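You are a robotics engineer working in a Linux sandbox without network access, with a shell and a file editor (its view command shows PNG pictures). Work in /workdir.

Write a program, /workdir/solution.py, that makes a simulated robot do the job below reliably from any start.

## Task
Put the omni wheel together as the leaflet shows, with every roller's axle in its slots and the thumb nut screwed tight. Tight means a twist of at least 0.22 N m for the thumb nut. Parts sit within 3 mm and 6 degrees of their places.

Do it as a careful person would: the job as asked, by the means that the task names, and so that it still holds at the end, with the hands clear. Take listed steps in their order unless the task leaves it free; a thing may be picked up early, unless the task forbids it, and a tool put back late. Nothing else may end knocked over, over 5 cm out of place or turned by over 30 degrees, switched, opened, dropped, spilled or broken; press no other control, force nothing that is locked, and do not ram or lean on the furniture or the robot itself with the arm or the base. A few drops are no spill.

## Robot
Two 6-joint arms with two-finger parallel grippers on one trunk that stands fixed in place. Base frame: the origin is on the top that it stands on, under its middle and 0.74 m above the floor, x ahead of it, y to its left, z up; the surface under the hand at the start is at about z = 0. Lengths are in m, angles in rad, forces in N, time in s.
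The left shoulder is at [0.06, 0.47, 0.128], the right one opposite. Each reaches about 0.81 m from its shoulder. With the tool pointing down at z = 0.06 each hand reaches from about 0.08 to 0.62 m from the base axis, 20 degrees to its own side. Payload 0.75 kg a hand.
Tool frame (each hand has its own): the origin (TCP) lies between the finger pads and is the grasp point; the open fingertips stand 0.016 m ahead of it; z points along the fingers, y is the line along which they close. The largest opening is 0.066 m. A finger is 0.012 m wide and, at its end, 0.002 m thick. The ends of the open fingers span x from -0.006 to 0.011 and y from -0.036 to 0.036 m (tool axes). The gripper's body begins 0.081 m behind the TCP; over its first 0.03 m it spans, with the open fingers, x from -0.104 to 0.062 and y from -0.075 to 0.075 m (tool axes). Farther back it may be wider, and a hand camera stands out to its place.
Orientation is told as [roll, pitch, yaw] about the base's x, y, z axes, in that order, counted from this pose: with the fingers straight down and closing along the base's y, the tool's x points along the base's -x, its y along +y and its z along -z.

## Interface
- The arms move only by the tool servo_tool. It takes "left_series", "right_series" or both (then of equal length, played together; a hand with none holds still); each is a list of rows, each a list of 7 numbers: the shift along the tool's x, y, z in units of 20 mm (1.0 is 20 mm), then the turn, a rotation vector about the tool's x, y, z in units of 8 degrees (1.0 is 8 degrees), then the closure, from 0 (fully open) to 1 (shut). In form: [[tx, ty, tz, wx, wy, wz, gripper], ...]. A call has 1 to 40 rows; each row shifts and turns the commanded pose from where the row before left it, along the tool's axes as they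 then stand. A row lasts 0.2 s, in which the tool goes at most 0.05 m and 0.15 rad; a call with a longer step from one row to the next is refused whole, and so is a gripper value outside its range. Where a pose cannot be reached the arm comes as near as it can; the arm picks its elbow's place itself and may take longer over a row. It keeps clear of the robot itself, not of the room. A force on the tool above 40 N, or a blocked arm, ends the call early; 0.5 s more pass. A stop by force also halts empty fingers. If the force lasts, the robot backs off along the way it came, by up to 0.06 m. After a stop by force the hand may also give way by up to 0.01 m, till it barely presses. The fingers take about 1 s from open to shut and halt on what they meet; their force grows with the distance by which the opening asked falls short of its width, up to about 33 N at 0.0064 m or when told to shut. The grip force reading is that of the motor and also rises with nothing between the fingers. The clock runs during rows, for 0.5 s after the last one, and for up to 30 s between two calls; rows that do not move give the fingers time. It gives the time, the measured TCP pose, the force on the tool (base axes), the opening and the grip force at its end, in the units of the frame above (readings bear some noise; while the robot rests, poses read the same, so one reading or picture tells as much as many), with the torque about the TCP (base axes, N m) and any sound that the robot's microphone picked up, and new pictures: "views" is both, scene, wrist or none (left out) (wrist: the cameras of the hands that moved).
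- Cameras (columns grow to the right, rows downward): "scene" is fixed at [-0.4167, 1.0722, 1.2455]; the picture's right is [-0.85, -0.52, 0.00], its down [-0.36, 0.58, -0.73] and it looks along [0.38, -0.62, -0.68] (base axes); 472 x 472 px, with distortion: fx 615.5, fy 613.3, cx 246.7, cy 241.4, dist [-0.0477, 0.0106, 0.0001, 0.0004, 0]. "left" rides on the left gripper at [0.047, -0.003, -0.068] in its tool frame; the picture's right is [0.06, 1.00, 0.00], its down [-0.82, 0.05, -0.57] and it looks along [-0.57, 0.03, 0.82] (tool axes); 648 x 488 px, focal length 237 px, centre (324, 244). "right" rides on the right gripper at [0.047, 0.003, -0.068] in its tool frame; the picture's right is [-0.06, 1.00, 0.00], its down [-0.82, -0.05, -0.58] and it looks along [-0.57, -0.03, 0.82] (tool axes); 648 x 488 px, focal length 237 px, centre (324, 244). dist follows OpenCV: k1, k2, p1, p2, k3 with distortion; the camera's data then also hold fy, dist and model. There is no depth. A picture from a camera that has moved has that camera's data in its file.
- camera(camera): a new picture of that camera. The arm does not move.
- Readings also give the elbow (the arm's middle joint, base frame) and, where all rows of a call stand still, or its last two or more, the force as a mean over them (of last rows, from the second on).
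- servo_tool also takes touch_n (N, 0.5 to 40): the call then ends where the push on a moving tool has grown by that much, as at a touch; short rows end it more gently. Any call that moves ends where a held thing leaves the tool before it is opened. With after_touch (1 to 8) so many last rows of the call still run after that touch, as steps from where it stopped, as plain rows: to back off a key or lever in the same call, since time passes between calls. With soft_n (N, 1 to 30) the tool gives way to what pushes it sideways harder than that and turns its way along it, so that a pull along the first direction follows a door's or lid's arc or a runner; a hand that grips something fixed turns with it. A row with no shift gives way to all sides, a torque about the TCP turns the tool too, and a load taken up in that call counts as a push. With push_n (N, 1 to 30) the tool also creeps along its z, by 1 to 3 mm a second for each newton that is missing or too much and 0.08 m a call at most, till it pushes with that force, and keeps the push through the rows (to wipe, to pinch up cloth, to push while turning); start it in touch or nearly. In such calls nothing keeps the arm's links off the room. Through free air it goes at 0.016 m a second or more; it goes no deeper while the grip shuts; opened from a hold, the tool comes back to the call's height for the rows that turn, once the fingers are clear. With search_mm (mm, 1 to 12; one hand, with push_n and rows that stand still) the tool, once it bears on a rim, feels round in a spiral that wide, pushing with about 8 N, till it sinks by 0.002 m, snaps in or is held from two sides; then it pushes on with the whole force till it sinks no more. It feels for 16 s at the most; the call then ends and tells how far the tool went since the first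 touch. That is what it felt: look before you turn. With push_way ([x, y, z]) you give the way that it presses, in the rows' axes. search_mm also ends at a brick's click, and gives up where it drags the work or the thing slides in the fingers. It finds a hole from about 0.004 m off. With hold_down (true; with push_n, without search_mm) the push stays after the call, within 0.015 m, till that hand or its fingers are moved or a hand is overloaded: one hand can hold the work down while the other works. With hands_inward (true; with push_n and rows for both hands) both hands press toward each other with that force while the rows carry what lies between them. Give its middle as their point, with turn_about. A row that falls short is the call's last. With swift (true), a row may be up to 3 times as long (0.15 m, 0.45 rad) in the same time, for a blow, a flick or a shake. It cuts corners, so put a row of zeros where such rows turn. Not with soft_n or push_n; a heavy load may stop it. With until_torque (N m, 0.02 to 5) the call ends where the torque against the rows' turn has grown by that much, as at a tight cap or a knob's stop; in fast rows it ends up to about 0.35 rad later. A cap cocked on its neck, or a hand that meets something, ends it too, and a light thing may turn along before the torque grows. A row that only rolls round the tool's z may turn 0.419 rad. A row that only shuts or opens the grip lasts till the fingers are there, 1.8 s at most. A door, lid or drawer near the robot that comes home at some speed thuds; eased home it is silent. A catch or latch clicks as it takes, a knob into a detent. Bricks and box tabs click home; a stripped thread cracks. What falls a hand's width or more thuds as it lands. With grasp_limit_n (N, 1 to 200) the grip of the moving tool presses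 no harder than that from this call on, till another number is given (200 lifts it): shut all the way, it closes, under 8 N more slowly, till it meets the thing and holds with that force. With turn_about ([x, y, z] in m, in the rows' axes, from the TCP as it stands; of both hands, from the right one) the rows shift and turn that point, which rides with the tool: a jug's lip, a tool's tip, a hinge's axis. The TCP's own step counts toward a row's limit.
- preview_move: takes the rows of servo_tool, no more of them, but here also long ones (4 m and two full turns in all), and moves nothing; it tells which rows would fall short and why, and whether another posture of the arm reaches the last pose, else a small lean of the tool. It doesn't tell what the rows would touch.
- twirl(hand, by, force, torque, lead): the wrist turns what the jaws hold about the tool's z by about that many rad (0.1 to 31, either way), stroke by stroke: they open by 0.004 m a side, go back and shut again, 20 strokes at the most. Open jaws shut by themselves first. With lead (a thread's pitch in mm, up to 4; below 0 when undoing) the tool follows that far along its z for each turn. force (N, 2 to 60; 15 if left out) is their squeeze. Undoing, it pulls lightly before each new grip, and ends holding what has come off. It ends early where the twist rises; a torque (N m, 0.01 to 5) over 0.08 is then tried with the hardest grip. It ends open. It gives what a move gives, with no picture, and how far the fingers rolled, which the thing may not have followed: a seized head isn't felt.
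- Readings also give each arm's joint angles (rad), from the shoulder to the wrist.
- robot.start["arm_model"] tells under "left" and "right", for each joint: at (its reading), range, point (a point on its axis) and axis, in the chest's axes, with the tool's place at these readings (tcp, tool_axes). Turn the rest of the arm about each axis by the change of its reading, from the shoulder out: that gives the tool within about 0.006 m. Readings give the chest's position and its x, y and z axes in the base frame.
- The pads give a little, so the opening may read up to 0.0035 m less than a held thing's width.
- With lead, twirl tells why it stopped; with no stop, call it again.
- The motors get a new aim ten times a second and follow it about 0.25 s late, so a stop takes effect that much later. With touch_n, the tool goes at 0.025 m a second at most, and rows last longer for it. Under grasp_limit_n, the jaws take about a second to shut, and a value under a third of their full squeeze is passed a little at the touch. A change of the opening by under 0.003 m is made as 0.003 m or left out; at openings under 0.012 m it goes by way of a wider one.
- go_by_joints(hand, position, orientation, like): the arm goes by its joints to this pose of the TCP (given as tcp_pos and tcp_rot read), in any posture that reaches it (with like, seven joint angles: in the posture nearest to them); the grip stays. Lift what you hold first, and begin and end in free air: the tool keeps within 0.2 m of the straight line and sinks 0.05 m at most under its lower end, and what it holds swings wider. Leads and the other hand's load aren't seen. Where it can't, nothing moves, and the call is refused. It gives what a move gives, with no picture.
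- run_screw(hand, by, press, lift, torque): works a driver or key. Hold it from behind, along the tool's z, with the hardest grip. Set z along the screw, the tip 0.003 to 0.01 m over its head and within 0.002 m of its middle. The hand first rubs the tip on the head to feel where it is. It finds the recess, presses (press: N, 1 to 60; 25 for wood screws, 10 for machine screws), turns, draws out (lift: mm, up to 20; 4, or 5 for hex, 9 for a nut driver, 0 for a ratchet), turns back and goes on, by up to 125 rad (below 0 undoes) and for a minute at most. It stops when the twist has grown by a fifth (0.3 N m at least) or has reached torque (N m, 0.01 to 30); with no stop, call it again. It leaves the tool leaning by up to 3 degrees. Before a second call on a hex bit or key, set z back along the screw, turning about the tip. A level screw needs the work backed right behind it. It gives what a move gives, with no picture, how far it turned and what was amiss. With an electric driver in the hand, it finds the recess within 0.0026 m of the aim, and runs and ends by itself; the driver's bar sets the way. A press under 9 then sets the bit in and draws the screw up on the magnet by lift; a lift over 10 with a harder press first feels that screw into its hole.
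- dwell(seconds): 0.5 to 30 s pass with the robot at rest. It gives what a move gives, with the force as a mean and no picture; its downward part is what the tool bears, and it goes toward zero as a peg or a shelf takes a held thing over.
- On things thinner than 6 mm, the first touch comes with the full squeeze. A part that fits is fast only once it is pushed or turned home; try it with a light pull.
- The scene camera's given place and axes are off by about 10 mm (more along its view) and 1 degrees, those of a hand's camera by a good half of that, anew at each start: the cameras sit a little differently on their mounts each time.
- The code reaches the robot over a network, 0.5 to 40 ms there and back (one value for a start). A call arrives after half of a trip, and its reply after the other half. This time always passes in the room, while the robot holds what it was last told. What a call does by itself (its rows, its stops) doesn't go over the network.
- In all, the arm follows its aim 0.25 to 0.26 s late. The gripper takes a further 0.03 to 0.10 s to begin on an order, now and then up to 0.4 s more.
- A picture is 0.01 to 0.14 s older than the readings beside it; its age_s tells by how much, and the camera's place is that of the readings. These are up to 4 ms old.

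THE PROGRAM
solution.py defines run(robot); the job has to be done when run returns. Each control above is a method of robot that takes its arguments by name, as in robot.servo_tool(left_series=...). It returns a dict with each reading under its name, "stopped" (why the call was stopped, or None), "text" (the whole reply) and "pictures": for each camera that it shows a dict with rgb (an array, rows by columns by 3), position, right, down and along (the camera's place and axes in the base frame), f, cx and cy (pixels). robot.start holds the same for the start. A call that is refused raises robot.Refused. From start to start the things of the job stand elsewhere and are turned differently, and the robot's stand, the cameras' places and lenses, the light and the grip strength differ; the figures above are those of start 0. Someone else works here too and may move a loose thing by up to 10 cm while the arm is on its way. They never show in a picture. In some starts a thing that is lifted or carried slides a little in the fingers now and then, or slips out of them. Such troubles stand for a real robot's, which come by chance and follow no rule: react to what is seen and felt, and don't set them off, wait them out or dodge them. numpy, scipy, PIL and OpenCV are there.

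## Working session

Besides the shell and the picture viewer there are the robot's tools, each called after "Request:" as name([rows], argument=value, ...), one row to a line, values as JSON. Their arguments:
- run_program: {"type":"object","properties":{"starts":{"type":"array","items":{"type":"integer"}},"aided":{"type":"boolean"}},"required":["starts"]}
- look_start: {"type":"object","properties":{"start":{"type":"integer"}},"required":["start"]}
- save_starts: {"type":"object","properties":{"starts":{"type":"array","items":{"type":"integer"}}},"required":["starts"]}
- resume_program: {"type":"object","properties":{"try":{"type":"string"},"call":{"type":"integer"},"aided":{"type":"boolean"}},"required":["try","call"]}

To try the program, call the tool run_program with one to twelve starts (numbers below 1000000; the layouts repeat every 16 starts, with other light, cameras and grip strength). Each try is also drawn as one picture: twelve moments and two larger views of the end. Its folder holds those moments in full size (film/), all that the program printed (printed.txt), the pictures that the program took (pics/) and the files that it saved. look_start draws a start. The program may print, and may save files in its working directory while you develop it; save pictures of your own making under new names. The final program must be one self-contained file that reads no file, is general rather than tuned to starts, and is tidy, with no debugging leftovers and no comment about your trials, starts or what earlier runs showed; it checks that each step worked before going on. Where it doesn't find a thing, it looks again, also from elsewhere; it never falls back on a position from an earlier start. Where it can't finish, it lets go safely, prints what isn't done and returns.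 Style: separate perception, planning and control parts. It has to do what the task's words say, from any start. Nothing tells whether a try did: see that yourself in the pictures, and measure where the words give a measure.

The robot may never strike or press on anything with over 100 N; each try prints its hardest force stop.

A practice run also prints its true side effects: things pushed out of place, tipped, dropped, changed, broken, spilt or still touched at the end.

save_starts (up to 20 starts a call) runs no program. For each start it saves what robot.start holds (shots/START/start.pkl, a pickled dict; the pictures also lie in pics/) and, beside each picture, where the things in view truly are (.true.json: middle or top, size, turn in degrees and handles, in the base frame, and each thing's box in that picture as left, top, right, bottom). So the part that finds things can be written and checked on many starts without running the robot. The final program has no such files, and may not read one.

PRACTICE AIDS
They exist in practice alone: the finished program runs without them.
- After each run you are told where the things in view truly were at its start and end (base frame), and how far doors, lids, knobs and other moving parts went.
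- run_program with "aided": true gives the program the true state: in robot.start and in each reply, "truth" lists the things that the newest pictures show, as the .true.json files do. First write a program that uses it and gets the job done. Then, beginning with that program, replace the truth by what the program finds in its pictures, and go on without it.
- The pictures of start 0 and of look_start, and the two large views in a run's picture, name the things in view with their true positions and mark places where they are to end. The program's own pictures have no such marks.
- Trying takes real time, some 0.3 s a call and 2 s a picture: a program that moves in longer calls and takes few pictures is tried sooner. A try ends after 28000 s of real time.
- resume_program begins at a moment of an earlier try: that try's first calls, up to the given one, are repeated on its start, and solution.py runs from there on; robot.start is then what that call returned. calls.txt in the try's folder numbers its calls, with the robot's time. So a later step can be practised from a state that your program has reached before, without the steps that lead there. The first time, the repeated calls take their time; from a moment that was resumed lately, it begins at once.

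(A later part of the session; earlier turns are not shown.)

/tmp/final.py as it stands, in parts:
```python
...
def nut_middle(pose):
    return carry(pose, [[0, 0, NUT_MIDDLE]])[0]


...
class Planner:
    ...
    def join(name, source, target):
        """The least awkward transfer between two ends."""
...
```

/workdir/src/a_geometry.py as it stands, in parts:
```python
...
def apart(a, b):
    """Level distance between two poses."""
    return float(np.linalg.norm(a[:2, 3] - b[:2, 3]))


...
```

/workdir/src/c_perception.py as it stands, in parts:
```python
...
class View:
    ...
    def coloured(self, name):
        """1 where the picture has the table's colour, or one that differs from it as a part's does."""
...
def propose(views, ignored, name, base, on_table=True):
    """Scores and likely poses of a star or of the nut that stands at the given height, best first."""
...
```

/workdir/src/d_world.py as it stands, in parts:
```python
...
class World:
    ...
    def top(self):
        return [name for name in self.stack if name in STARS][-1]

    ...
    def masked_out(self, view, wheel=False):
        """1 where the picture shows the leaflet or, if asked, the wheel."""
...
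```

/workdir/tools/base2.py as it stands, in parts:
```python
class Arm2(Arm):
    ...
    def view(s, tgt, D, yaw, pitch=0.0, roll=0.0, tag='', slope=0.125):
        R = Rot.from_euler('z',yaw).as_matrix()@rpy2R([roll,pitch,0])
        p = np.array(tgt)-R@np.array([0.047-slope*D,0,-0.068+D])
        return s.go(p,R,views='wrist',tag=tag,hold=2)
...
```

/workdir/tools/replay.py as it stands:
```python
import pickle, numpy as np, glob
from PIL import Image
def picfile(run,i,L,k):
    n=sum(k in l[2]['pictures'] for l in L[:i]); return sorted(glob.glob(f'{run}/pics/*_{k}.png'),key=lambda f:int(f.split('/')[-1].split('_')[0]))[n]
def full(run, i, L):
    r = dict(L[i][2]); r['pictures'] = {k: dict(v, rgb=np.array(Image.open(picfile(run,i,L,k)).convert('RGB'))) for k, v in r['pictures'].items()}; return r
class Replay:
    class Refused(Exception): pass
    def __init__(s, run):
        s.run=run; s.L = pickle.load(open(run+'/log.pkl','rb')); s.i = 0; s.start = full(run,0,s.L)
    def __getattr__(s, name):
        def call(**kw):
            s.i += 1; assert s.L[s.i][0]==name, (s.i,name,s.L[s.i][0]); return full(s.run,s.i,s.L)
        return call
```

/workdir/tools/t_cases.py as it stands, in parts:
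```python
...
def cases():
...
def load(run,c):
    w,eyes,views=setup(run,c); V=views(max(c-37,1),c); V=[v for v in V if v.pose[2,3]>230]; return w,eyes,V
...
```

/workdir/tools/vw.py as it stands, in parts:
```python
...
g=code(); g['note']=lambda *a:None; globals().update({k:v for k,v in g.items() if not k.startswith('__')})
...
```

```bash
cd /workdir; tail -n +331 src/g_task.py; cat tools/dry.py | head -120
```

```text
        self.travel(hand, tool(clear))
        self.check_load(hand, hand.look())
        entry = POST_TOP + 3 - target[2, 3]
        for up in (clear - 8, entry, entry - 12, HOVER) if name == "blue" else (clear - 8, HOVER):
            self.slide(hand, tool(up), speed=15.0)
            note("plate0", up, offset())
            if offset()[5] > up + 7:
                break
            hand.settle(tool(up), target, (0.8, 0.8, 3), tries=4)
            note("plate", up, offset())
        else:
            for _ in range(3):
                self.slide(hand, tool(13), speed=10.0)
                note("plate entry0", offset())
                if offset()[5] > ENTERED:
                    hand.settle(tool(12.5), target, (0.6, 0.6, 1.2), tries=5)
                note("plate entry", offset())
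                self.slide(hand, tool(4), speed=10.0)
                note("plate down", offset())
                if offset()[5] < ENTERED:
                    self.slide(hand, tool(-0.5), speed=10.0)
                    hand.settle(tool(-0.5), target, (3, 3, 1.5), tries=5)
                    break
            self.check_load(hand, hand.look())
        note("plate end", offset())
        for spin in (1.5, -1.5, 3, -3):
            if not 2.5 < offset()[5] < 14:
                break
            self.slide(hand, tool(offset()[5] - 4, spin), speed=3.0)
            self.slide(hand, tool(-0.5, spin), speed=10.0)
            note("wiggle", spin, offset())
        if offset()[5] > 2.5:
            self.slide(hand, shift(z=clear - offset()[5]) @ hand.tool, speed=20.0)
            world.touched(world.top)
            if hand.load.setbacks:
                world.doubted |= world.filled[world.top]
            raise Setback(f"the {name} plate does not go down")
        world.add(name, world.wheel @ ON_HUB[name])
        self.release(hand, back=50.0)
        self.sight_wheel(hand, hand.look())

    # ---- the nut

    def sight_nut_over_stud(self, hand):
        """The hub's pose as seen past the nut in the hand, which has to sit true for turning."""
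        view = hand.look()
        self.check_load(hand, view)
        held = hand.eye.coaxial(np.eye(4)) @ hand.load.pose
        note("nut in hand", hand.load.pose[:3, 3], slant(hand.held) / DEG)
        if slant(TOOL_DOWN @ held) > 6 * DEG or np.linalg.norm(held[:2, 3]) > 2.5:
            hand.load.setbacks = MOST_PER_GRIP
            raise Setback("the nut sits askew in the fingers")
        return self.world.hub_under(self.sight_wheel(hand, view))

    def start_nut(self, hand, target):
        """Sets the nut on the stud, aiming a little aside if it stays on the tip, and gives it its first stroke."""
        world, tip = self.world, STUD_TOP - POST_TOP
        manner = inverse(world.wheel) @ target
        manner = manner @ turn(2, hand.eye.joints(target @ inverse(hand.load.pose))[5] + STROKE / 2)

        def tool(up, aside=(0, 0)):
            return shift(*aside, up) @ wheel @ manner @ inverse(hand.load.pose)

        def below(up):
            return hand.held[2, 3] < (wheel @ manner)[2, 3] + up and apart(hand.held, wheel) < 6

        wheel = world.wheel
        self.travel(hand, tool(tip + 8))
        for aside in [(0, 0), *polygon(0.8, 3)]:
            wheel = self.sight_nut_over_stud(hand)
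            world.touched(world.top)
            self.slide(hand, tool(tip + 2, aside), speed=10.0)
            hand.settle(tool(tip + 2, aside), wheel, (0.5, 0.5, 1))
            note("over", (inverse(wheel @ manner) @ hand.held)[:3, 3])
            for _ in range(3):
                if not below(tip - 1.3):
                    hand.settle(tool(tip - 2.5, aside), wheel, (0.4, 0.4, 0.8), tries=1)
                    note("down", (inverse(wheel @ manner) @ hand.held)[:3, 3])
            if below(tip - 1.3):
                hand.arm.roll(STROKE, 0.2, push_n=LIGHT_PUSH)
                note("stroke", (inverse(wheel @ manner) @ hand.held)[:3, 3], *brief(hand.arm.reply, hand.side))
                hand.arm.anchor()
                break
            self.slide(hand, tool(tip + 8), speed=15.0)
        if not below(THREAD_START + 3):
            raise Setback("the nut does not take the thread")
        self.leave_nut(hand)
        hand.load = None
        world.add("nut", target)

    def leave_nut(self, hand):
        hand.arm.anchor()
        hand.arm.grip(OPENINGS["nut"])
        self.world.touched(self.world.top)

    def sight_started_nut(self, hand):
        """The pose of the nut on the stud, and its gap from the black plate."""
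        world, view = self.world, hand.look()
        wheel = world.hub_under(self.sight_wheel(hand, view))
        seen = world.sight_started_nut(view, wheel)
        if seen is None:
            world.stack.remove("nut")
            raise Setback("the nut is not on the stud")
        note("gap", seen[2, 3], heading(seen[:, 0]) / DEG, heading(wheel[:, 0]) / DEG, tr(hand.arm.reply))
        return wheel @ ON_HUB["nut"] @ shift(z=seen[2, 3]) @ turn(2, heading(seen[:, 0])), seen[2, 3]

    def grasp_nut(self, hand, nut, roll):
        """Grips the nut on the stud by its flats, with about the given wrist roll."""
        tools = like_poses("nut", nut, True)[0] @ GRIPS["nut"][0][0]
        tool = hand.eye.coaxial(tools[np.abs(hand.eye.joints(tools)[:, 5] - roll).argmin()])
        if hand.tool[2, 3] > tool[2, 3] + 12:
            self.travel(hand, shift(z=10) @ tool)
        hand.arm.roll(hand.eye.joints(tool)[5] - hand.arm.joints[5])
        self.slide(hand, tool, speed=20.0)
        hand.settle(tool, tool, (0.6, 0.9, 0.9), tries=5)
        note("at nut", twist_between(tool, hand.tool))
        hand.arm.ease()
        hand.arm.grip(0.0)
        if not hand.holds("nut"):
            raise Setback("the fingers have missed the nut")

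    def run_nut_down(self, hand):
        """Turns the nut in long strokes until it is about to meet the black plate. Returns its pose."""
        for _ in range(14):
            nut, gap = self.sight_started_nut(hand)
            if gap < LAST_GAP + 0.25:
                return nut
            angle = min(STROKE, (gap - LAST_GAP) / PITCH * 2 * np.pi)
            self.grasp_nut(hand, nut, -angle / 2)
            hand.arm.roll(angle, 0.3 if gap > 2.5 else 0.15, push_n=LIGHT_PUSH, until_torque=0.12)
            note("stroke", *brief(hand.arm.reply, hand.side))
            self.leave_nut(hand)
        raise Setback("the nut does not run down")

    def steady_wheel(self, hand, tool):
        """Presses the shut fingers on the black plate."""
        world = self.world
        manner = inverse(world.wheel) @ tool
        hand.arm.closure = 1.0
        self.route_to(hand, brace_approach(tool))
        seen = world.sight_star(hand.look(), world.top, stray=12.0)
        if seen is not None and abs(heading((inverse(tool @ inverse(manner)) @ world.hub_under(seen))[:, 0])) < 8 * DEG:
            tool = world.hub_under(seen) @ manner
        self.slide(hand, shift(z=8) @ tool, shift(z=2) @ tool, speed=20.0)
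        note("brace at", (hand.tool @ shift(z=16) - tool @ shift(z=16))[:3, 3])
        hand.arm.press(STEADYING_FORCE, -hand.tool[2, :3])
        note("braced", (hand.tool @ shift(z=16) - tool @ shift(z=16))[:3, 3], *brief(hand.arm.reply, hand.side))

    def twist_nut(self, hand, friction):
        """One short stroke in steps. Returns the greatest twist, as the mean of two readings in a row."""
        turned, twist, most, width = 0.0, 0.0, 0.0, hand.arm.opening
        while turned < SHORT_STROKE - 2 * DEG and most < AIMED_TWIST:
            step = min((12 if turned and twist < 0.16 else 5) * DEG, SHORT_STROKE - turned)
            before, twist = twist, hand.arm.roll(step, 3 * DEG) - friction
            turned, most = turned + step, max(most, (before + twist) / 2)
            note("twist", turned / DEG, twist, hand.arm.opening, [t[2] for t in tr(hand.arm.reply)], brief(hand.arm.reply, hand.side)[-1])
            if twist < most - 0.12 or abs(hand.arm.opening - width) > 0.7:      # the pads ride up the corners
                break
        return most

    def tighten(self):
        """Runs the nut down, then tightens it while the other hand keeps the wheel from turning."""
        world = self.world
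        hand = next((hand for hand in self.hands.values() if apart(hand.tool, world.wheel) < 20), None)
        if hand is None:
            hand = self.hands[self.planner.turner()]
            hand.arm.closure = 1 - OPENINGS["nut"] / FULL_OPENING
            tools = like_poses("nut", world.wheel @ ON_HUB["nut"], True)[0] @ GRIPS["nut"][0][0]
            self.travel(hand, shift(z=30) @ tools[np.abs(hand.eye.joints(tools)[:, 5]).argmin()])
        nut, helper = self.run_nut_down(hand), self.other(hand)
        plan = self.planner.brace(helper.side, hand.side)
        if plan is None:
            raise Setback("no hand can steady the wheel")
        brace, roll = plan
        friction = np.mean([hand.arm.roll(step * DEG, 3 * DEG) for step in (-12, 6, 6, 6, -6)])
        note("friction", friction)
        self.grasp_nut(hand, nut, roll)
        try:
            self.steady_wheel(helper, brace)
            twist = 0.0
            for _ in range(9):
                self.leave_nut(hand)
                self.grasp_nut(hand, self.sight_started_nut(hand)[0], roll)
                before, twist = twist, self.twist_nut(hand, friction)
                if twist >= AIMED_TWIST or min(before, twist) >= ENOUGH_TWIST:
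                    break
        finally:
            self.leave_nut(hand)
            helper.arm.anchor()
            self.slide(helper, shift(z=10) @ helper.tool, brace_approach(helper.tool))
            self.park(helper)
        if twist < ENOUGH_TWIST or self.sight_started_nut(hand)[1] > 2.0:
            raise Setback("the nut does not get tight")
        world.tight = True

    # ---- the order of work

    def next_transfer(self, name):
        """The next transfer, and whether it takes its part onto the wheel."""
        planner, world = self.planner, self.world
        if name == "roller":
            busy = [hand.side for hand in self.hands.values() if not hand.parked]
            shares = [(pocket, way) for star, pocket, way in planner.roller_shares() if star == world.top]
            pocket, way = min(shares, key=lambda share: share[1].cost + (share[1].side not in busy))
            source, target = site_of(way.source), world.pose(world.top) @ seat(world.top, pocket)
        else:
            way, source, target = planner.fitting(name), world.pose(name), world.wheel @ ON_HUB[name]
        relay = planner.relay(name, source, target, way.cost - RELAY) if way.cost > 2 else None
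        if relay is None and way.cost < HOPELESS:
            return way, True
        way = relay or planner.better_stand(1.0)
        if way is None:
            raise Setback(f"no arm can bring the {name} to the wheel")
        return way, False

    def deliver(self, hand, planned):
        world, planner, name = self.world, self.planner, hand.load.name
        if name == "roller":
            places = {k: world.pose(world.top) @ seat(world.top, k) for k in set(range(5)) - world.filled[world.top]}
        else:
            places = {None: world.wheel @ ON_HUB[name]}
        ends = {key: planner.destination(hand.side, hand.arm.joints, hand.load, place, True)
                for key, place in places.items()}
        key = min(ends, key=lambda key: ends[key][1] + 3 * (apart(places[key], planned) > 20))
        target, cost = ends[key]
        self.attempt = hand.side, target @ inverse(hand.load.pose)
        if cost >= HOPELESS:
            self.set_aside(hand)
        elif name == "roller":
            self.seat_roller(hand, key, target)
        elif name == "nut":
            self.start_nut(hand, target)
        else:
            self.mount_plate(hand, target)

    def set_aside(self, hand):
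        planner, name = self.planner, hand.load.name
        ends = [planner.destination(hand.side, hand.arm.joints, hand.load, pose)
                for spot in planner.free_spots(name) for pose in rests(name, spot)]
        self.put_down(hand, min(ends, key=lambda end: end[1] + 4 * slant(end[0]))[0])

    def advance(self):
        """Does the next step of the job."""
        world, name = self.world, self.world.due()
        for hand in self.hands.values():
            if hand.load:
                wanted = hand.load.name == name and hand.load.setbacks < MOST_PER_GRIP
                if wanted and world.knows(world.top) and not world.doubted:
                    return self.deliver(hand, hand.held)
                return self.set_aside(hand)
        if world.fallen:
            return self.rescue(max(world.fallen, key=lambda name: world.pose(name)[2, 3]))
        if not world.knows(world.top):
            raise Setback("the wheel is not to be seen")
        if world.doubted:
            return self.inspect(min(world.doubted))
        if name is None:
            return self.tighten()
        if not world.knows(name):
            raise Setback(f"the next part ({name}) is not to be seen")
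        way, onto_wheel = self.next_transfer(name)
        note("next", way.name, way.side, way.cost, onto_wheel)
        hand = self.pick(way)
        return self.deliver(hand, way.target) if onto_wheel else self.put_down(hand, way.target)

    def stand_hub_well(self):
        """Moves the bare hub if the arms work much better at another place."""
        world = self.world
        busy = world.fallen or any(hand.load for hand in self.hands.values())
        if world.knows("hub") and not world.filled["hub"] and not busy:
            if way := self.planner.better_stand(5.0):
                note("stand", way.side, way.cost, way.source[:2, 3], way.target[:2, 3])
                self.put_down(self.pick(way), way.target)

    def back_off(self):
        """Frees the hands from whatever they were doing."""
        for hand in self.hands.values():
            if hand.load and not hand.holds(hand.load.name):
                hand.load = None
            if hand.load:
                hand.load.setbacks += 1
            elif hand.arm.closure > 0.9:
                hand.arm.grip(min(hand.arm.opening + 10, FULL_OPENING))
            if hand.tool[2, 3] < SAFE_LEVEL:
                path = self.planner.line(hand.side, [hand.tool, hand.tool @ shift(z=-30)])
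                hand.follow(self.planner.rise(hand.side, hand.arm.joints, SAFE_LEVEL) if path is None else path, 50.0)

    def work(self):
        """Works until the wheel is done or too much has gone wrong; after each setback it looks round anew."""
        for _ in range(MOST_STEPS):
            if self.world.tight or self.setbacks > MOST_SETBACKS:
                return
            self.attempt = None
            try:
                if not self.surveyed:
                    self.back_off()
                    self.survey()
                    self.stand_hub_well()
                self.advance()
            except Setback as setback:
                note("SETBACK", setback)
                print(f"Setback: {setback}")
                self.setbacks, self.surveyed = self.setbacks + 1, isinstance(setback, Correction)
                self.world.shunned += [self.attempt] if self.attempt else []

    def withdraw(self):
        """Puts down what the hands hold and takes them out of the way."""
        steps = [self.back_off] + [partial(self.set_aside, hand) for hand in self.hands.values() if hand.load]
        for step in steps + [partial(self.park, hand) for hand in self.hands.values()]:
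            try:
                step()
            except Setback as setback:
                print(f"While withdrawing: {setback}")


def run(robot):
    job = Assembly(robot)
    try:
        job.work()
    finally:
        job.withdraw()
    left = job.world.left_to_do()
    print(f"Not done: {', '.join(left)}." if left else "The wheel is assembled and its nut is tight.")
# kinematic dry run of the whole job: ideal arms, ideal sight
import sys,time,pickle,json,glob,traceback,warnings
for f in sorted(glob.glob('/workdir/src/[a-g]_*.py')): exec(compile(open(f).read(),f,'exec'))
np.set_printoptions(precision=2,suppress=True,linewidth=200)
LOG=[]; VERB=False
def note(*a):
    if VERB: print('   ',*a)
    if a[0]=='next': LOG.append(f'{a[2][0]}{a[1][:2] if a[1]!="roller" else ""}{a[3]:.1f}'+('' if a[4] else 'R'))
    if a[0]=='stand': LOG.append(f'(hub {a[3].round()}>{a[4].round()})')
    if a[0]=='SETBACK': LOG.append(f'<<{a[1]}>>')
    if a[0]=='brace': LOG.append(f'brace{a[1][0]:.1f}')
def watch(*a): pass
def brief(*a): return ['']
def tr(*a): return []
_print=print
S={}
def follow(s,path,speed=0,**k):
    assert np.isfinite(path).all()
    S['elbow']=min(S['elbow'],path[:,2].min()); s.joints=path[-1].copy()
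    J=S['job']
    if J.world.leaflet is not None:
        T=J.eyes[s.side].tool(path); r=J.planner.body_room(T).min()
        if r<S['room']: S['room']=r; S['where']=(len(LOG),T[J.planner.body_room(T).argmin()][:3,3].round())
def settle(s,goal,gauge,tries=0):
    assert np.isfinite(goal).all()
    S['fine']=min(S['fine'],goal[2]); s.joints=goal.copy(); return True
def roll(s,a,pace=0,**k):
    s.joints=s.joints+[0,0,0,0,0,a]; assert abs(s.joints[5])<3.1,s.joints
    if 'push_n' in k: S['gap']-=a/2/np.pi*PITCH
    return .4 if s.closure>.9 else 0
def grip(s,o): s.closure=1-o/66; s.opening=max(o,30)
Arm.follow,Arm.settle,Arm.roll,Arm.grip=follow,settle,roll,grip
Arm.anchor=Arm.ease=Arm.press=lambda *a,**k:None
Hand.look=lambda s,**k:None; Hand.holds=lambda s,n:True
def jit(mm,deg): return twisted(np.r_[0,0,RNG.normal()*deg*DEG,RNG.normal(size=2)*mm,0])
World.sight_star=lambda s,v,name,*a,**k:s.pose(name)
World.sight_roller=lambda s,v,site,*a,**k:site@(jit(2,1.5) if 'swings' not in k else np.eye(4))
World.sight_nut=lambda s,v,p,*a,**k:p@jit(2,5)
def sight_load(s,v,load):
    if getattr(load,'seen',0): return load.pose
    load.seen=1; return twisted(RNG.normal(size=6)*[.005,.03 if load.name!='nut' else .005,.01,.6,.3,1])@load.pose
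World.sight_load=sight_load
World.sight_started_nut=lambda s,v,h:shift(z=S['gap'])@turn(2,RNG.uniform(0,.5))
def layout(w,k,noise,moved):
    T={}
    for f in glob.glob(f'/workdir/shots/{k}/pics/*.true.json'):
        j=json.load(open(f)); j=j if isinstance(j,list) else j.get('things',j)
        for t in j: T[t['name'],tuple(t['centre'])]=t
    w.leaflet={4:shift(490,-23),9:shift(510,84),10:shift(518,-107),14:shift(503,-6),2:shift(530,60),8:shift(510,10),5:shift(515,0)}.get(k,shift(515,0))
    G=jit(4*noise,.6*noise)
    for (n,c),t in T.items():
        p=G@shift(c[0]*1000,c[1]*1000)@turn(2,t['yaw']*DEG)
        if n=='roller':
            if all(apart(p,r)>20 for r in w.rollers): w.rollers.append(shift(z=21)@p@turn(2,np.pi/2))
        elif n=='roller holder':
            for i in range(-2,3):
                if all(apart(p@shift(0,58.1*i,21),r)>20 for r in w.rollers): w.rollers.append(p@shift(0,58.1*i,21))
        elif n=='thumb nut': w.nut=p
        elif 'leaf' in n: w.leaflet=p@turn(2,np.pi/2)@shift(-96.5)
        else:
            m={'wheel hub':'hub','blue hub plate':'blue','black hub plate':'black'}[n]; w.calibration.restart(m,p@turn(2,STEP/2*(m=='blue'))); w.placed.add(m)
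    w.leaflet=w.leaflet@jit(6*noise,1.5*noise); w.holder_seats=[s[:2,3] for s in w.rollers]
    if len(w.rollers)!=10 or len(w.placed)!=3 or w.nut is None: LOG.append('INCOMPLETE')
    if moved:
        n=RNG.choice(['hub','blue','black','nut']); old=w.pose(n); w.take(n,old)
        for _ in range(100):
            a=RNG.uniform(0,7); p=shift(*RNG.uniform(50,100)*np.array([np.cos(a),np.sin(a)]))@old@turn(2,RNG.uniform(-1,1))
            P=Planner(w,{}); r=RIM if n!='nut' else 20
            if min(gap_to(p[None,None,:3,3],P.pillars)[0],P.gap_to_leaflet(p[None,None,:3,3])[0])>r+3 and p[0,3]>50: break
        else: p=old
        w.lay(n,p); LOG.append(f'[{n} at {p[:2,3].round()}]')
def dry(k,seed,moved=False):
    global RNG
    RNG=np.random.default_rng(1000*seed+k); LOG.clear()
    class R: start=pickle.load(open(f'/workdir/shots/{k}/start.pkl','rb'))
    job=Assembly(R); S.update(job=job,elbow=9,fine=9,room=999,gap=7.5,where=None)
    for e in job.eyes.values(): e.errors=e.errors+RNG.normal(size=18)*Eye.SPREAD*(seed>0)
    first=[1]
    def survey():
        if first:
            first.pop(); job.look_round.__func__
            for h in job.hands.values(): h.arm.joints=h.eye.joints(lookout(h.side,*REST)); h.parked=True
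            layout(job.world,k,seed>0,moved)
            if seed==1: [job.look_round(l) for l in LOOKOUTS]
        else: job.look_round(LOOKOUTS[0])
        job.surveyed=True
    job.survey=survey; t=time.time(); globals()['print']=lambda *a:_print(*a) if VERB else None
    try: job.work(); job.withdraw()
    except Exception: LOG.append(traceback.format_exc()[-700:])
    globals()['print']=_print
    print(k,seed,'OK ' if job.world.tight else 'FAIL',f"elbow {S['elbow']:.2f} fine {S['fine']:.2f} room {S['room']:.0f}",S['where'] if S['room']<3 else '',' '.join(LOG)[:520],'%.0fs'%(time.time()-t),flush=True)
    return job
if __name__=='__main__':
    ks=range(16) if sys.argv[1]=='all' else eval('['+sys.argv[1]+']'); VERB='v' in sys.argv
    for seed in eval('['+sys.argv[2]+']'):
        for k in ks: dry(k,seed,'m' in sys.argv)
```

```bash
cd /workdir/tools; cat t_drift.py; cat t_cases.py; cat t_see.py; cat sub.py; cat dev.py; cat p_nutdrop.py; cat p_main.py
```

```text
from ov import *
class Stop(BaseException): pass
run='/workdir/runs/'+sys.argv[1]; N=int(sys.argv[2]); g=code(run); R=Replay(run); out=[]
g['snap']=lambda job:None; g['Recorder'].save=lambda s:None
play=g['Arm'].play; np.set_printoptions(precision=1,suppress=True,linewidth=200)
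def p2(s,aims,**k):
    if R.i>=N: raise Stop
    i0=R.i; r=play(s,aims,**k); tp=g['tool_pose']; A=tp(s.shoulder,s.aim-g['joint_sag'](s.joints)); M=tp(s.shoulder,s.joints)
    out.append((R.i,s.side,g['Rotation'].from_matrix(M[:3,:3]@A[:3,:3].T).as_rotvec()*57.3,M[:3,3]-A[:3,3],M[:3,3],len(aims),np.array(aims)))
    return r
g['Arm'].play=p2; g['Assembly'].withdraw=lambda s:None
try: g['run'](R)
except Stop: pass
pickle.dump(out,open('/tmp/drift_%s.pkl'%sys.argv[1],'wb'))
for side in('left','right'):
    o=[x for x in out if x[1]==side and x[5]>5]
    for k in range(0,len(o),8): print(side,o[k][0],np.median([x[2] for x in o[k:k+8]],0),np.median([x[3] for x in o[k:k+8]],0))
from vw import *
def cases():
    for run in sorted(os.listdir('/workdir/runs')):
        if not run.startswith('034'): continue
        last=None; start=0
        for l in open('/workdir/runs/'+run+'/notes.txt'):
            if ' SETBACK' in l: start=int(l.split()[0])
            if ' NUT ' in l and int(l.split()[0])>100:
                m=re.search(r'true \[\(array\(\[(.*?)\]\), (\d+)\)',l); c=int(l.split()[0])
                if not m: continue
                t=np.array([float(x) for x in m[1].split(',')]); tilt=int(m[2])
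                if t[2]>150 or (last is not None and np.abs(t-last).max()<2): continue
                last=t; yield run,c,t,tilt,l.split('NUT')[1].split('true')[0].replace('array','').strip()
def load(run,c):
    w,eyes,views=setup(run,c); V=views(max(c-37,1),c); V=[v for v in V if v.pose[2,3]>230]; return w,eyes,V
if __name__=='__main__':
    for x in cases(): print(*x)
from t_cases import *
ims=[]
for run,c,t in [('034_start321',404,(378,-82,22)),('034_start330',707,(161,343,17)),('034_start330',550,(325,-35,17)),('034_start324',462,(321,-40,17))]:
    w,eyes,V=load(run,c); t=np.array([t],float); V=sorted([v for v in V if sample(v.clear,v.pixels_of(t))>.5],key=lambda v:np.linalg.norm(v.pose[:3,3]-t))[:3]; row=[]
    for v in V:
        p=v.pixels_of(t)[0].astype(int); pad=lambda im:cv2.resize(cv2.copyMakeBorder(im,50,50,50,50,0)[p[1]+14:p[1]+86,p[0]+14:p[0]+86],None,fx=3,fy=3,interpolation=cv2.INTER_CUBIC)
        row+=[pad(np.clip(255*(v.rgb/255.)**.7,0,255).astype(np.uint8)),pad((np.dstack([v.coloured('orange'),v.coloured('brass'),v.coloured('table')*.4])*255).astype(np.uint8))]
    ims+=row+[row[0]*0]*(6-len(row))
mont(ims,'/workdir/view/a.png',6)
def sub(p,pairs):
    p='/workdir/src/'+p; s=open(p).read()
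    for a,b in pairs:
        if isinstance(a,tuple): i=s.index(a[0]); j=s.index(a[1],i); s=s[:i]+b+s[j:]
        else:
            assert s.count(a)==1,(p,a,s.count(a)); s=s.replace(a,b)
    open(p,'w').write(s)


import pickle, time, traceback
np.set_printoptions(precision=1, suppress=True, linewidth=200)
class Recorder:
    def __init__(s, robot):
        s._r = robot; s.start = robot.start; s.Refused = robot.Refused; s.log = [('start', {}, s._slim(robot.start), 0)]; s.t0=time.time(); s.now=0
    def _slim(s, r):
        r = dict(r); r['pictures'] = {k: {a: b for a, b in v.items() if a != 'rgb'} for k, v in r.get('pictures', {}).items()}; return r
    def __getattr__(s, name):
        f = getattr(s._r, name)
        def call(**kw):
            r = f(**kw); s.now=r.get('time_s',s.now); s.log.append((name, {k: (v if 'series' not in k else len(v)) for k, v in kw.items()}, s._slim(r), time.time()-s.t0)); return r
        return call
    def save(s): pickle.dump(s.log, open('log.pkl', 'wb'))
REC=None; NOTES=open('notes.txt','w')
def fmt(x):
    if isinstance(x,Fit): return '%.2f/%d'%(x.support,x.count)
    if isinstance(x,np.ndarray) and x.shape==(6,): return '%sdeg %s'%(x[:3]/DEG,x[3:])
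    if isinstance(x,float): return '%.2f'%x
    return str(x)
def note(*a):
    line='%d %.0fs '%(len(REC.log)-1,REC.now)+' '.join(fmt(x) for x in a); NOTES.write(line+'\n'); NOTES.flush()
    if a[0]=='END': print(line[:200])
WATCH=False
def watch(job,hand,tag,site,pocket):
    off=(inverse(site)@hand.held)[:3,3]
    if not WATCH: return note(tag,off)
    w=job.world; v=hand.look(); held=w.sight_load(v,hand.load); cam=inverse(v.pose)
    guess=cam@site@inverse(seat(w.top,pocket)); cover=[(SHAPES['roller'],inverse(v.eye.mount)@hand.load.pose)]+w.wheel_parts(w.hub_under(guess),but=w.top)
    f=v.fit(SHAPES[w.top],v.search(SHAPES[w.top],[guess],v.shifts_around(guess,4,4),cover),FLAT,cover); s=v.pose@f.pose@seat(w.top,pocket)
    if held is None: return note(tag,off,'load lost')
    r=site_of(hand.tool@held); r=r if r[:3,0]@s[:3,0]>0 else r@turn(2,np.pi)
    note(tag,off,'seen',twist_between(s,r),'hub moved',twist_between(site,s)[[2,3,4,5]]*[57.3,1,1,1],'slip',twist_between(hand.load.pose,held)[[0,1,3,4,5]]*[57.3,57.3,1,1,1],f)
def dev(robot, body):
    global REC
    REC=Recorder(robot)
    try: body(REC)
    except Exception: print(traceback.format_exc()[-900:])
    finally: note('END','real %.0f'%(time.time()-REC.t0)); REC.save()
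def snapshot(job):
    w=job.world
    return dict(world={k:v for k,v in vars(w).items() if k not in('calibration','due')},cal={k:v for k,v in vars(w.calibration).items() if k!='eyes'},
        hands={s:dict(eye=vars(h.eye),load=h.load and (h.load.name,h.load.pose,h.load.setbacks),parked=h.parked,arm={k:v for k,v in vars(h.arm).items() if k not in('robot','reply')}) for s,h in job.hands.items()})
def snap(job): pickle.dump(snapshot(job),open('state_%d.pkl'%(len(REC.log)-1),'wb'))
def restore(robot,path):
    d=pickle.load(open(path,'rb')); job=Assembly.__new__(Assembly); job.robot=robot; job.hands={}; job.setbacks=0; job.surveyed=True; job.attempt=None
    for s,h in d['hands'].items():
        H=job.hands[s]=Hand.__new__(Hand); H.side=s; H.eye=Eye.__new__(Eye); vars(H.eye).update(h['eye']); H.load=h['load'] and Load(*h['load']); H.parked=h['parked']
        H.arm=Arm.__new__(Arm); vars(H.arm).update(h['arm']); H.arm.robot=robot; H.arm.read(robot.start)
    job.eyes={s:h.eye for s,h in job.hands.items()}; job.world=World(list(job.eyes.values())); vars(job.world).update(d['world']); vars(job.world.calibration).update(d['cal'])
    return job
def brief(r,side):
    L=r['text'].split('\n'); keep=[l for l in L if not l.startswith(('left_','right_','chest','time_s')) and 'joints allow' not in l]
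    return 'F',np.array(r[side+'_ft_force']),'T',r[side+'_ft_torque'],'roll',r[side+'_joint angles'][6],'w',r[side+'_gripper_width'],r['stopped'],' '.join(keep)[:300]
def tr(r): return [(t['name'][:5],t['centre'],t['yaw'],t['tilt']) for t in r.get('truth',[]) if t['name'] in('thumb nut','wheel hub')]
_advance=Assembly.advance
def advance(s): snap(s); REC.save(); return _advance(s)
Assembly.advance=advance; real_run=run

# practice only: drops the nut on purpose, tilted, to exercise the recovery
_next=Assembly.next_transfer; DROPS=[]; RNG=None
def truth_nut(job):
    return [(np.array(t['centre'])*1000,t.get('tilt')) for h in job.hands.values() for t in h.arm.reply.get('truth',[]) if t['name']=='thumb nut'][:1]
def next_transfer(s,name):
    if name!='nut' or not DROPS: return _next(s,name)
    angle,share=DROPS.pop(0); w=s.world; P=s.planner; src=P.ends('nut',w.pose('nut'))
    far=w.wheel[:2,3]+unit(w.nut[:2,3]-w.wheel[:2,3])*260; xy=far+(w.wheel[:2,3]-far)*share+RNG.normal(0,8,2); xy[0]=np.clip(xy[0],170,370)
    ways=[P.join('nut',src,P.ends('nut',shift(*xy,112)@turn(2,h*30*DEG)@turn(1,a*DEG)@shift(z=-9))) for a in (angle,angle-10,angle-30,0) for h in range(12)]
    way=min(enumerate(ways),key=lambda x:x[1].cost+3*(x[0]//12))[1]
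    if way.cost>=HOPELESS: note('NO DROP'); return _next(s,name)
    hand=s.pick(way); s.travel(hand,way.target@inverse(hand.load.pose))
    note('DROP',nut_middle(hand.held),slant(hand.held)/DEG,'wheel',w.wheel[:2,3]); hand.arm.grip(50); hand.load=None; hand.arm.ease(); s.setbacks-=1; s.attempt=None
    raise Setback('dropped on purpose')
Assembly.next_transfer=next_transfer
_survey=Assembly.survey
def survey(s):
    _survey(s); p=s.world.pose('nut'); note('NUT',None if p is None else (nut_middle(p),round(slant(p)/DEG)),'true',[t for e in REC.log[-40:] for t in [(np.array(x['centre'])*1000,x.get('tilt')) for x in e[2].get('truth',[]) if x['name']=='thumb nut']][-1:])
Assembly.survey=survey
def run(robot):
    global RNG
    RNG=np.random.default_rng(int(1e4*sum(robot.start['left_tcp_pos'])))
    DROPS[:]=[(100,RNG.uniform(0,.6)),(RNG.uniform(30,100),RNG.uniform(.7,1.)),(RNG.uniform(60,100),RNG.uniform(.1,.9))]
    dev(robot,real_run)
def run(robot): dev(robot,real_run)
```

```bash
cd /workdir/tools; cat vw.py; cat ov.py | head -60; python3 t_cases.py | cut -c1-150
```

```text
# views of a recorded run, with the current source
from ov import *
import re,os
g=code(); g['note']=lambda *a:None; globals().update({k:v for k,v in g.items() if not k.startswith('__')})
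np.set_printoptions(precision=1,suppress=True,linewidth=200)
class U(pickle.Unpickler):
    def find_class(s,m,n): return g[n] if n in g and m in('solution','__main__','builtins') and n[0].isupper() else super().find_class(m,n)
def setup(run,state):
    run='/workdir/runs/'+run; L=pickle.load(open(run+'/log.pkl','rb'))
    fs=sorted(glob.glob(run+'/state_*.pkl'),key=lambda f:int(re.findall(r'(\d+)\.pkl',f)[0])); f=[f for f in fs if int(re.findall(r'(\d+)\.pkl',f)[0])<=state][-1]
    d=pickle.load(open(f,'rb')); eyes={}; arms={}
    for s,h in d['hands'].items():
        e=eyes[s]=Eye.__new__(Eye); vars(e).update(h['eye']); a=arms[s]=Arm.__new__(Arm); vars(a).update(h['arm'])
    w=World(list(eyes.values())); vars(w).update(d['world']); vars(w.calibration).update(d['cal'])
    def views(lo,hi):
        V=[]
        for i in range(lo,hi+1):
            for s in L[i][2]['pictures']:
                r=full(run,i,L); arms[s].read(r); v=View(r['pictures'][s],arms[s].joints,arms[s].opening,eyes[s]); v.truth=r.get('truth',[]); v.call=i; V.append(v)
        return V
    return w,eyes,views
def fresh(run):
    run='/workdir/runs/'+run; L=pickle.load(open(run+'/log.pkl','rb'))
    class R: start=full(run,0,L)
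    arms={s:Arm(R,s) for s in SIDES}; eyes={s:Eye(arms[s],R.start['pictures'][s]) for s in SIDES}
    def views(lo,hi):
        V=[]
        for i in range(lo,hi+1):
            for s in L[i][2]['pictures']:
                r=full(run,i,L); arms[s].read(r); v=View(r['pictures'][s],arms[s].joints,arms[s].opening,eyes[s]); v.truth=r.get('truth',[]); v.call=i; v.side=s; V.append(v)
        return V
    V=views(1,20)
    for s in SIDES:
        own=[v for v in V if v.side==s]; eyes[s].mount=find_mount(own); eyes[s].table_tint=find_table_tint(own)
    w=World(list(eyes.values())); w.survey(V); return w,eyes,views
import sys,time; sys.path[:0]=['/workdir/tools']
from replay import *; from mont import mont
def code(run=None):
    g={}
    src=open(run+'/solution.py').read() if run else ''.join(open(f).read() for f in sorted(glob.glob('/workdir/src/[a-g]_*.py')))
    exec(compile(src.replace("open('notes.txt','w')","open('/tmp/notes.txt','w')"),'sol','exec'),g); return g
def draw(g,view,shape,pose,cover=(),crop=None,z=3,im=None):
    import cv2
    if im is None: im=cv2.resize(np.clip(255*(view.rgb/255.)**.7,0,255).astype(np.uint8),None,fx=z,fy=z,interpolation=cv2.INTER_CUBIC)
    seen=view.visible(shape,pose,cover); P,D=(x[seen] for x in shape.contour(np.linalg.inv(pose)[:3,3])); px,n,_=view.normals(pose,P,D)
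    if len(px):
        o,s=view.nearest_edges(px,n,1,shape.orange)
        for p,a,b in zip(px,o,s): cv2.circle(im,tuple(np.round(((p+.5)*z-.5)*8).astype(int)),10,(0,255,0) if abs(a)<.6 and b>5 else ((255,0,0) if b>5 else (0,120,255)),-1,cv2.LINE_AA,3)
    return im
034_start320 343 [ 320. -253.    7.] 0 (([ 322.5, -255.3,    5. ]), 180)
034_start320 415 [315. -61.  67.] 0 (([317.7, -59.3,  71. ]), 0)
034_start320 572 [298. 302.   7.] 0 (([301.2, 301.7,   9. ]), 0)
034_start320 606 [296. 121.   7.] 0 (([299.4, 120.3,   9. ]), 0)
034_start321 404 [378. -82.  22.] 56 None
034_start321 753 [192. 184.   7.] 0 (([508.4, 221.7,   2.3]), 117)
034_start322 397 [413. -67.   7.] 0 (([408.3, -64.1,   9. ]), 0)
034_start322 446 [498. 321.  17.] 90 (([490.5, 321. ,  18.6]), 92)
034_start323 399 [ 283. -163.   16.] 56 (([ 285.1, -166. ,   11.7]), 56)
034_start323 437 [ 339. -241.    7.] 0 (([ 340.4, -242. ,    9. ]), 0)
034_start323 486 [280.  -1.  70.] 21 (([283.3,  -3.5,  74.6]), 30)
034_start323 602 [ 342. -234.    7.] 0 (([ 343.2, -235.8,    9. ]), 0)
034_start323 656 [256.   1.  68.] 28 (([257.8,  -1.4,  71.2]), 28)
034_start323 742 [ 340. -232.    7.] 0 (([ 342. , -232.9,    9. ]), 0)
034_start323 804 [159.  34.   7.] 0 (([161.1,  33.8,   9. ]), 0)
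034_start324 388 [243. -61.   7.] 0 (([245.6, -60.4,   9. ]), 0)
034_start324 462 [321. -40.  17.] 90 (([476.9, 162.9,  11.6]), 117)
034_start324 547 [318. 297.   7.] 0 (([320.7, 298.9,   9. ]), 0)
034_start324 763 [320. -61.   7.] 0 (([323.3, -60. ,   9. ]), 0)
034_start324 1146 [ 174. -403.    7.] 180 (([ 177.5, -402.8,    9. ]), 0)
034_start325 397 [146. -23.   7.] 0 (([146.8, -22. ,   9. ]), 0)
034_start325 432 [437.  19.   7.] 0 (([437.6,  21.1,   9. ]), 0)
034_start325 480 [372.  39.  65.] 7 (([372.3,  42.1,  64.5]), 6)
034_start325 552 [150.  60.   7.] 0 (([151.5,  62. ,   9. ]), 0)
034_start326 414 [275. -34.   7.] 180 (([270. , -36.4,   5. ]), 180)
034_start326 471 [ 137. -272.    7.] 0 (([ 131.5, -274.6,    9. ]), 0)
034_start326 523 [233.  28.  67.] 178 (([228.2,  22.8,  66.8]), 178)
034_start326 588 [ 286. -251.    7.] 0 (([ 280.3, -253.3,    9. ]), 0)
034_start326 620 [215. -54.   7.] 0 (([210.1, -55.8,   9. ]), 0)
034_start327 165 [ 487. -190.    7.] 0 (([ 489. , -185.4,    9. ]), 0)
034_start327 485 [354. -12.   7.] 0 (([354. ,  -6.8,   9. ]), 0)
034_start327 537 [231.  32.  67.] 0 (([231.5,  37.7,  72.4]), 0)
034_start327 571 [342. 130.   7.] 0 (([340.9, 134.1,   9. ]), 0)
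034_start327 601 [340. 151.   7.] 180 (([339.7, 154.5,   5. ]), 180)
034_start327 659 [330.  17.   7.] 0 (([330.3,  21.4,   9. ]), 0)
034_start329 375 [312.  69.   7.] 0 (([305.5,  68.1,   9. ]), 0)
034_start329 420 [481. -33.  17.] 90 (([474.4, -34.2,  15.3]), 91)
034_start329 784 [483.  -8.   7.] 0 (([476.7,  -8.6,   9. ]), 0)
034_start329 814 [372.  38.   7.] 0 (([365.5,  36.9,   9. ]), 0)
034_start330 408 [268. -31.   7.] 0 (([268.3, -26.7,   9. ]), 0)
034_start330 458 [365. -57.  66.] 10 (([366.8, -49.5,  62.1]), 10)
034_start330 498 [ 162. -144.    7.] 0 (([ 163.4, -140.4,    9. ]), 0)
034_start330 550 [325. -35.  17.] 92 (([317.8,  -4.8,  39.5]), 117)
034_start330 707 [161. 343.  17.] 90 None
034_start332 328 [431. -66.   7.] 0 (([428.1, -65. ,   9. ]), 0)
034_start332 386 [265. -32.   7.] 0 (([263.3, -32.1,   9. ]), 0)
034_start332 420 [ 321. -114.   10.] 169 (([ 318.2, -112.1,    5. ]), 180)
034_start332 525 [391.  39.   7.] 0 (([389. ,  39.8,   9. ]), 0)
034_start332 546 [345.  78.   7.] 0 (([343.,  78.,   9.]), 0)
034_start334 370 [131. -55.   7.] 0 (([134.8, -54. ,   9. ]), 0)
034_start334 418 [198.  -8.  66.] 17 (([203. ,  -3.9,  71.6]), 18)
034_start334 540 [ 385. -261.    7.] 0 (([ 388.8, -260.7,    9. ]), 0)
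034_start334 586 [245. -32.  69.] 28 (([249.3, -32.6,  69.9]), 28)
034_start334 622 [ 386. -260.    7.] 0 (([ 390.4, -259.7,    9. ]), 0)
```

```bash
cd /workdir/tools; cat > t_rough.py <<'E'
from t_cases import *
def sil(view,name,on_table):
    m=view.coloured('brass'); return cv2.morphologyEx(m,cv2.MORPH_CLOSE,np.ones((5,5)))
for run,c,t,tilt,_ in cases():
    w,eyes,V=load(run,c); ign=[w.masked_out(v) for v in V]; out=[]
    for f in (silhouette,sil):
        g['silhouette']=f; t0=time.time()
        G=sorted([i for b in range(0,81,16) for i in propose(V,ign,'nut',b,on_table=False)],key=lambda i:-i[0]); top=[]
        for s,p in G:
            if all(apart(p,q)>30 for _,q in top): top.append((s,p))
        out.append(' '.join('%.2f:%s'%(s,(nut_middle(p)-t).round().astype(int)) for s,p in top[:2]))
    print(run[-3:],c,len(V),tilt,' | '.join(out),flush=True)
E
python3 t_rough.py
```

```text
320 343 8 0 0.84:[ 2 -2  2] 0.36:[194  28   2] | 0.85:[ 2 -2  2] 0.36:[194  28   2]
320 415 16 0 0.79:[ 1 -2  6] 0.40:[  25 -509   22] | 0.82:[ 1 -2  6] 0.40:[  25 -509   22]
320 572 8 0 0.83:[6 1 2] 0.37:[ 216 -527    2] | 0.86:[6 1 2] 0.37:[ 216 -527    2]
320 606 10 0 0.78:[ 5 -1  2] 0.39:[  44 -694   82] | 0.79:[ 5 -1  2] 0.39:[  44 -694   82]
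321 404 16 56 0.88:[-5 -2  3] 0.45:[100 -89  67] | 0.91:[-5 -2  3] 0.45:[100 -89  67]
321 753 16 0 0.44:[ 292 -355   82] 0.42:[163 377  82] | 0.44:[ 292 -355   82] 0.42:[163 377  82]
322 397 8 0 0.99:[-4  1  2] 0.34:[104 433   2] | 0.99:[-4  1  2] 0.34:[104 433   2]
322 446 16 90 0.54:[ 1  3 -8] 0.46:[-26 -21  40] | 0.54:[ 1  3 -8] 0.46:[-26 -21  40]
323 399 16 56 0.87:[ 3 -5  9] 0.40:[  63 -407   73] | 0.89:[ 3 -5  9] 0.40:[  63 -407   73]
323 437 8 0 0.98:[ 1 -2  2] 0.36:[130 394   2] | 0.99:[ 1 -2  2] 0.36:[130 394   2]
323 486 16 21 0.92:[ 3 -2  3] 0.40:[  66 -569   19] | 0.94:[ 3 -2  3] 0.40:[  66 -569   19]
323 602 10 0 0.66:[ 1 -3  2] 0.39:[  10 -339   82] | 0.66:[ 1 -3  2] 0.39:[  10 -339   82]
323 656 16 28 0.86:[ 3 -1  5] 0.40:[  96 -571   21] | 0.88:[ 3 -1  5] 0.40:[  96 -571   21]
323 742 9 0 0.80:[ 3 -2  2] 0.40:[   9 -338   82] | 0.80:[ 3 -2  2] 0.40:[   9 -338   82]
323 804 12 0 0.64:[ 1 -1  2] 0.47:[469 173  50] | 0.65:[ 1 -1  2] 0.47:[469 173  50]
324 388 8 0 0.63:[1 1 2] 0.36:[247 238   2] | 0.65:[1 1 2] 0.36:[247 238   2]
324 462 16 90 0.73:[ 4 -2  8] 0.37:[169 208  -8] | 0.76:[ 4 -2  8] 0.37:[169 208  -8]
324 547 9 0 0.84:[4 3 2] 0.36:[ 172 -129    2] | 0.85:[4 3 2] 0.36:[ 172 -129    2]
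324 763 9 0 0.80:[2 1 2] 0.39:[-4 40 50] | 0.81:[2 1 2] 0.40:[-4 40 50]
324 1146 11 180 0.43:[1 1 2] 0.36:[316 577   2] | 0.45:[1 1 2] 0.36:[316 577   2]
325 397 8 0 0.98:[-1  2  2] 0.48:[ 17 -28  50] | 0.99:[-1  2  2] 0.49:[ 17 -28  50]
325 432 10 0 0.78:[2 2 2] 0.38:[  86 -184   82] | 0.79:[2 2 2] 0.38:[  86 -184   82]
325 480 16 7 0.83:[-2  0  8] 0.37:[ -17 -600   24] | 0.87:[-2  0  8] 0.37:[ -17 -600   24]
325 552 11 0 0.65:[1 0 2] 0.36:[ 373 -213    2] | 0.66:[1 0 2] 0.36:[ 373 -213    2]
326 414 8 180 0.63:[-4 -2  2] 0.39:[-178   31   82] | 0.66:[-4 -2  2] 0.39:[-178   31   82]
326 471 8 0 1.00:[-7 -4  2] 0.56:[26  8 82] | 1.00:[-7 -4  2] 0.56:[26  8 82]
326 523 16 178 0.90:[-4 -1  6] 0.37:[ 161 -211  -58] | 0.94:[-4 -1  6] 0.37:[ 161 -211  -58]
326 588 8 0 0.53:[-6 -1  2] 0.38:[-195  245   66] | 0.53:[-6 -1  2] 0.38:[-195  245   66]
326 620 11 0 0.65:[-7  0  2] 0.50:[-118   54   82] | 0.66:[-7 -3  2] 0.50:[-118   54   82]
327 165 8 0 0.99:[3 4 2] 0.46:[-18  43  34] | 1.00:[3 4 2] 0.47:[-18  43  34]
327 485 8 0 0.99:[1 6 2] 0.39:[ 268 -207   50] | 0.99:[1 6 2] 0.39:[ 268 -207   50]
327 537 16 0 0.98:[1 4 6] 0.37:[ 235 -158  -58] | 1.00:[1 4 6] 0.37:[ 235 -158  -58]
327 571 10 0 0.62:[-2  5  2] 0.41:[-233 -124   82] | 0.62:[-2  5  2] 0.41:[-233 -124   82]
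327 601 12 180 0.70:[0 2 2] 0.51:[ 276 -373   82] | 0.71:[0 2 2] 0.51:[ 276 -373   82]
327 659 8 0 0.88:[1 4 2] 0.40:[ 292 -239   50] | 0.88:[1 4 2] 0.40:[ 292 -239   50]
329 375 8 0 0.81:[-5  0  2] 0.42:[-11 -30  34] | 0.82:[-5  0  2] 0.43:[-11 -30  34]
329 420 16 90 0.76:[-3 -3 -8] 0.40:[-129  603   72] | 0.78:[-3 -3 -8] 0.40:[-129  603   72]
329 784 12 0 0.53:[-5 -4  2] 0.40:[-131  578   82] | 0.54:[-5 -4  2] 0.40:[-131  578   82]
329 814 12 0 0.62:[-5 -2  2] 0.41:[-20 532  82] | 0.62:[-5 -2  2] 0.41:[-20 532  82]
330 408 8 0 0.75:[0 1 2] 0.37:[351 268  50] | 0.74:[0 4 2] 0.37:[351 268  50]
330 458 16 10 0.94:[-1  6  7] 0.39:[ -22 -507   23] | 0.96:[-1  6  7] 0.39:[ -22 -507   23]
330 498 8 0 0.99:[1 3 2] 0.44:[ 25 -18  82] | 1.00:[1 3 2] 0.44:[ 25 -18  82]
330 550 16 92 0.46:[-3 14  8] 0.36:[  18 -532   72] | 0.47:[-3 14  8] 0.36:[  18 -532   72]
330 707 16 90 0.39:[-4  5 -8] 0.38:[ 179 -910   72] | 0.42:[-4  5 -8] 0.38:[ 179 -910   72]
332 328 8 0 0.98:[-1  0  2] 0.41:[194 279  34] | 0.99:[-1  0  2] 0.41:[194 279  34]
332 386 8 0 0.74:[-3 -4  2] 0.40:[360 245  34] | 0.74:[-3 -1  2] 0.40:[360 245  34]
332 420 10 169 0.69:[-2  3 -1] 0.49:[289 330  47] | 0.74:[-2  3 -1] 0.49:[289 330  47]
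332 525 8 0 0.98:[-3  0  2] 0.40:[231 174  34] | 0.99:[-3  0  2] 0.40:[231 174  34]
332 546 16 0 0.52:[271 135  50] 0.49:[ 43 -39   2] | 0.52:[271 135  50] 0.49:[ 43 -39   2]
334 370 8 0 0.99:[5 1 2] 0.42:[ 29 -44  82] | 1.00:[5 1 2] 0.42:[ 29 -44  82]
334 418 16 17 0.65:[4 2 7] 0.37:[292 212 -57] | 0.69:[4 2 7] 0.37:[292 212 -57]
334 540 8 0 0.98:[6 0 2] 0.37:[102 465   2] | 1.00:[6 0 2] 0.37:[102 465   2]
334 586 16 28 0.60:[5 2 4] 0.37:[ 275 -169  -60] | 0.65:[5 2 4] 0.37:[ 275 -169  -60]
334 622 9 0 0.94:[ 5 -1  2] 0.37:[104 464   2] | 0.94:[ 5 -1  2] 0.37:[104 464   2]
```

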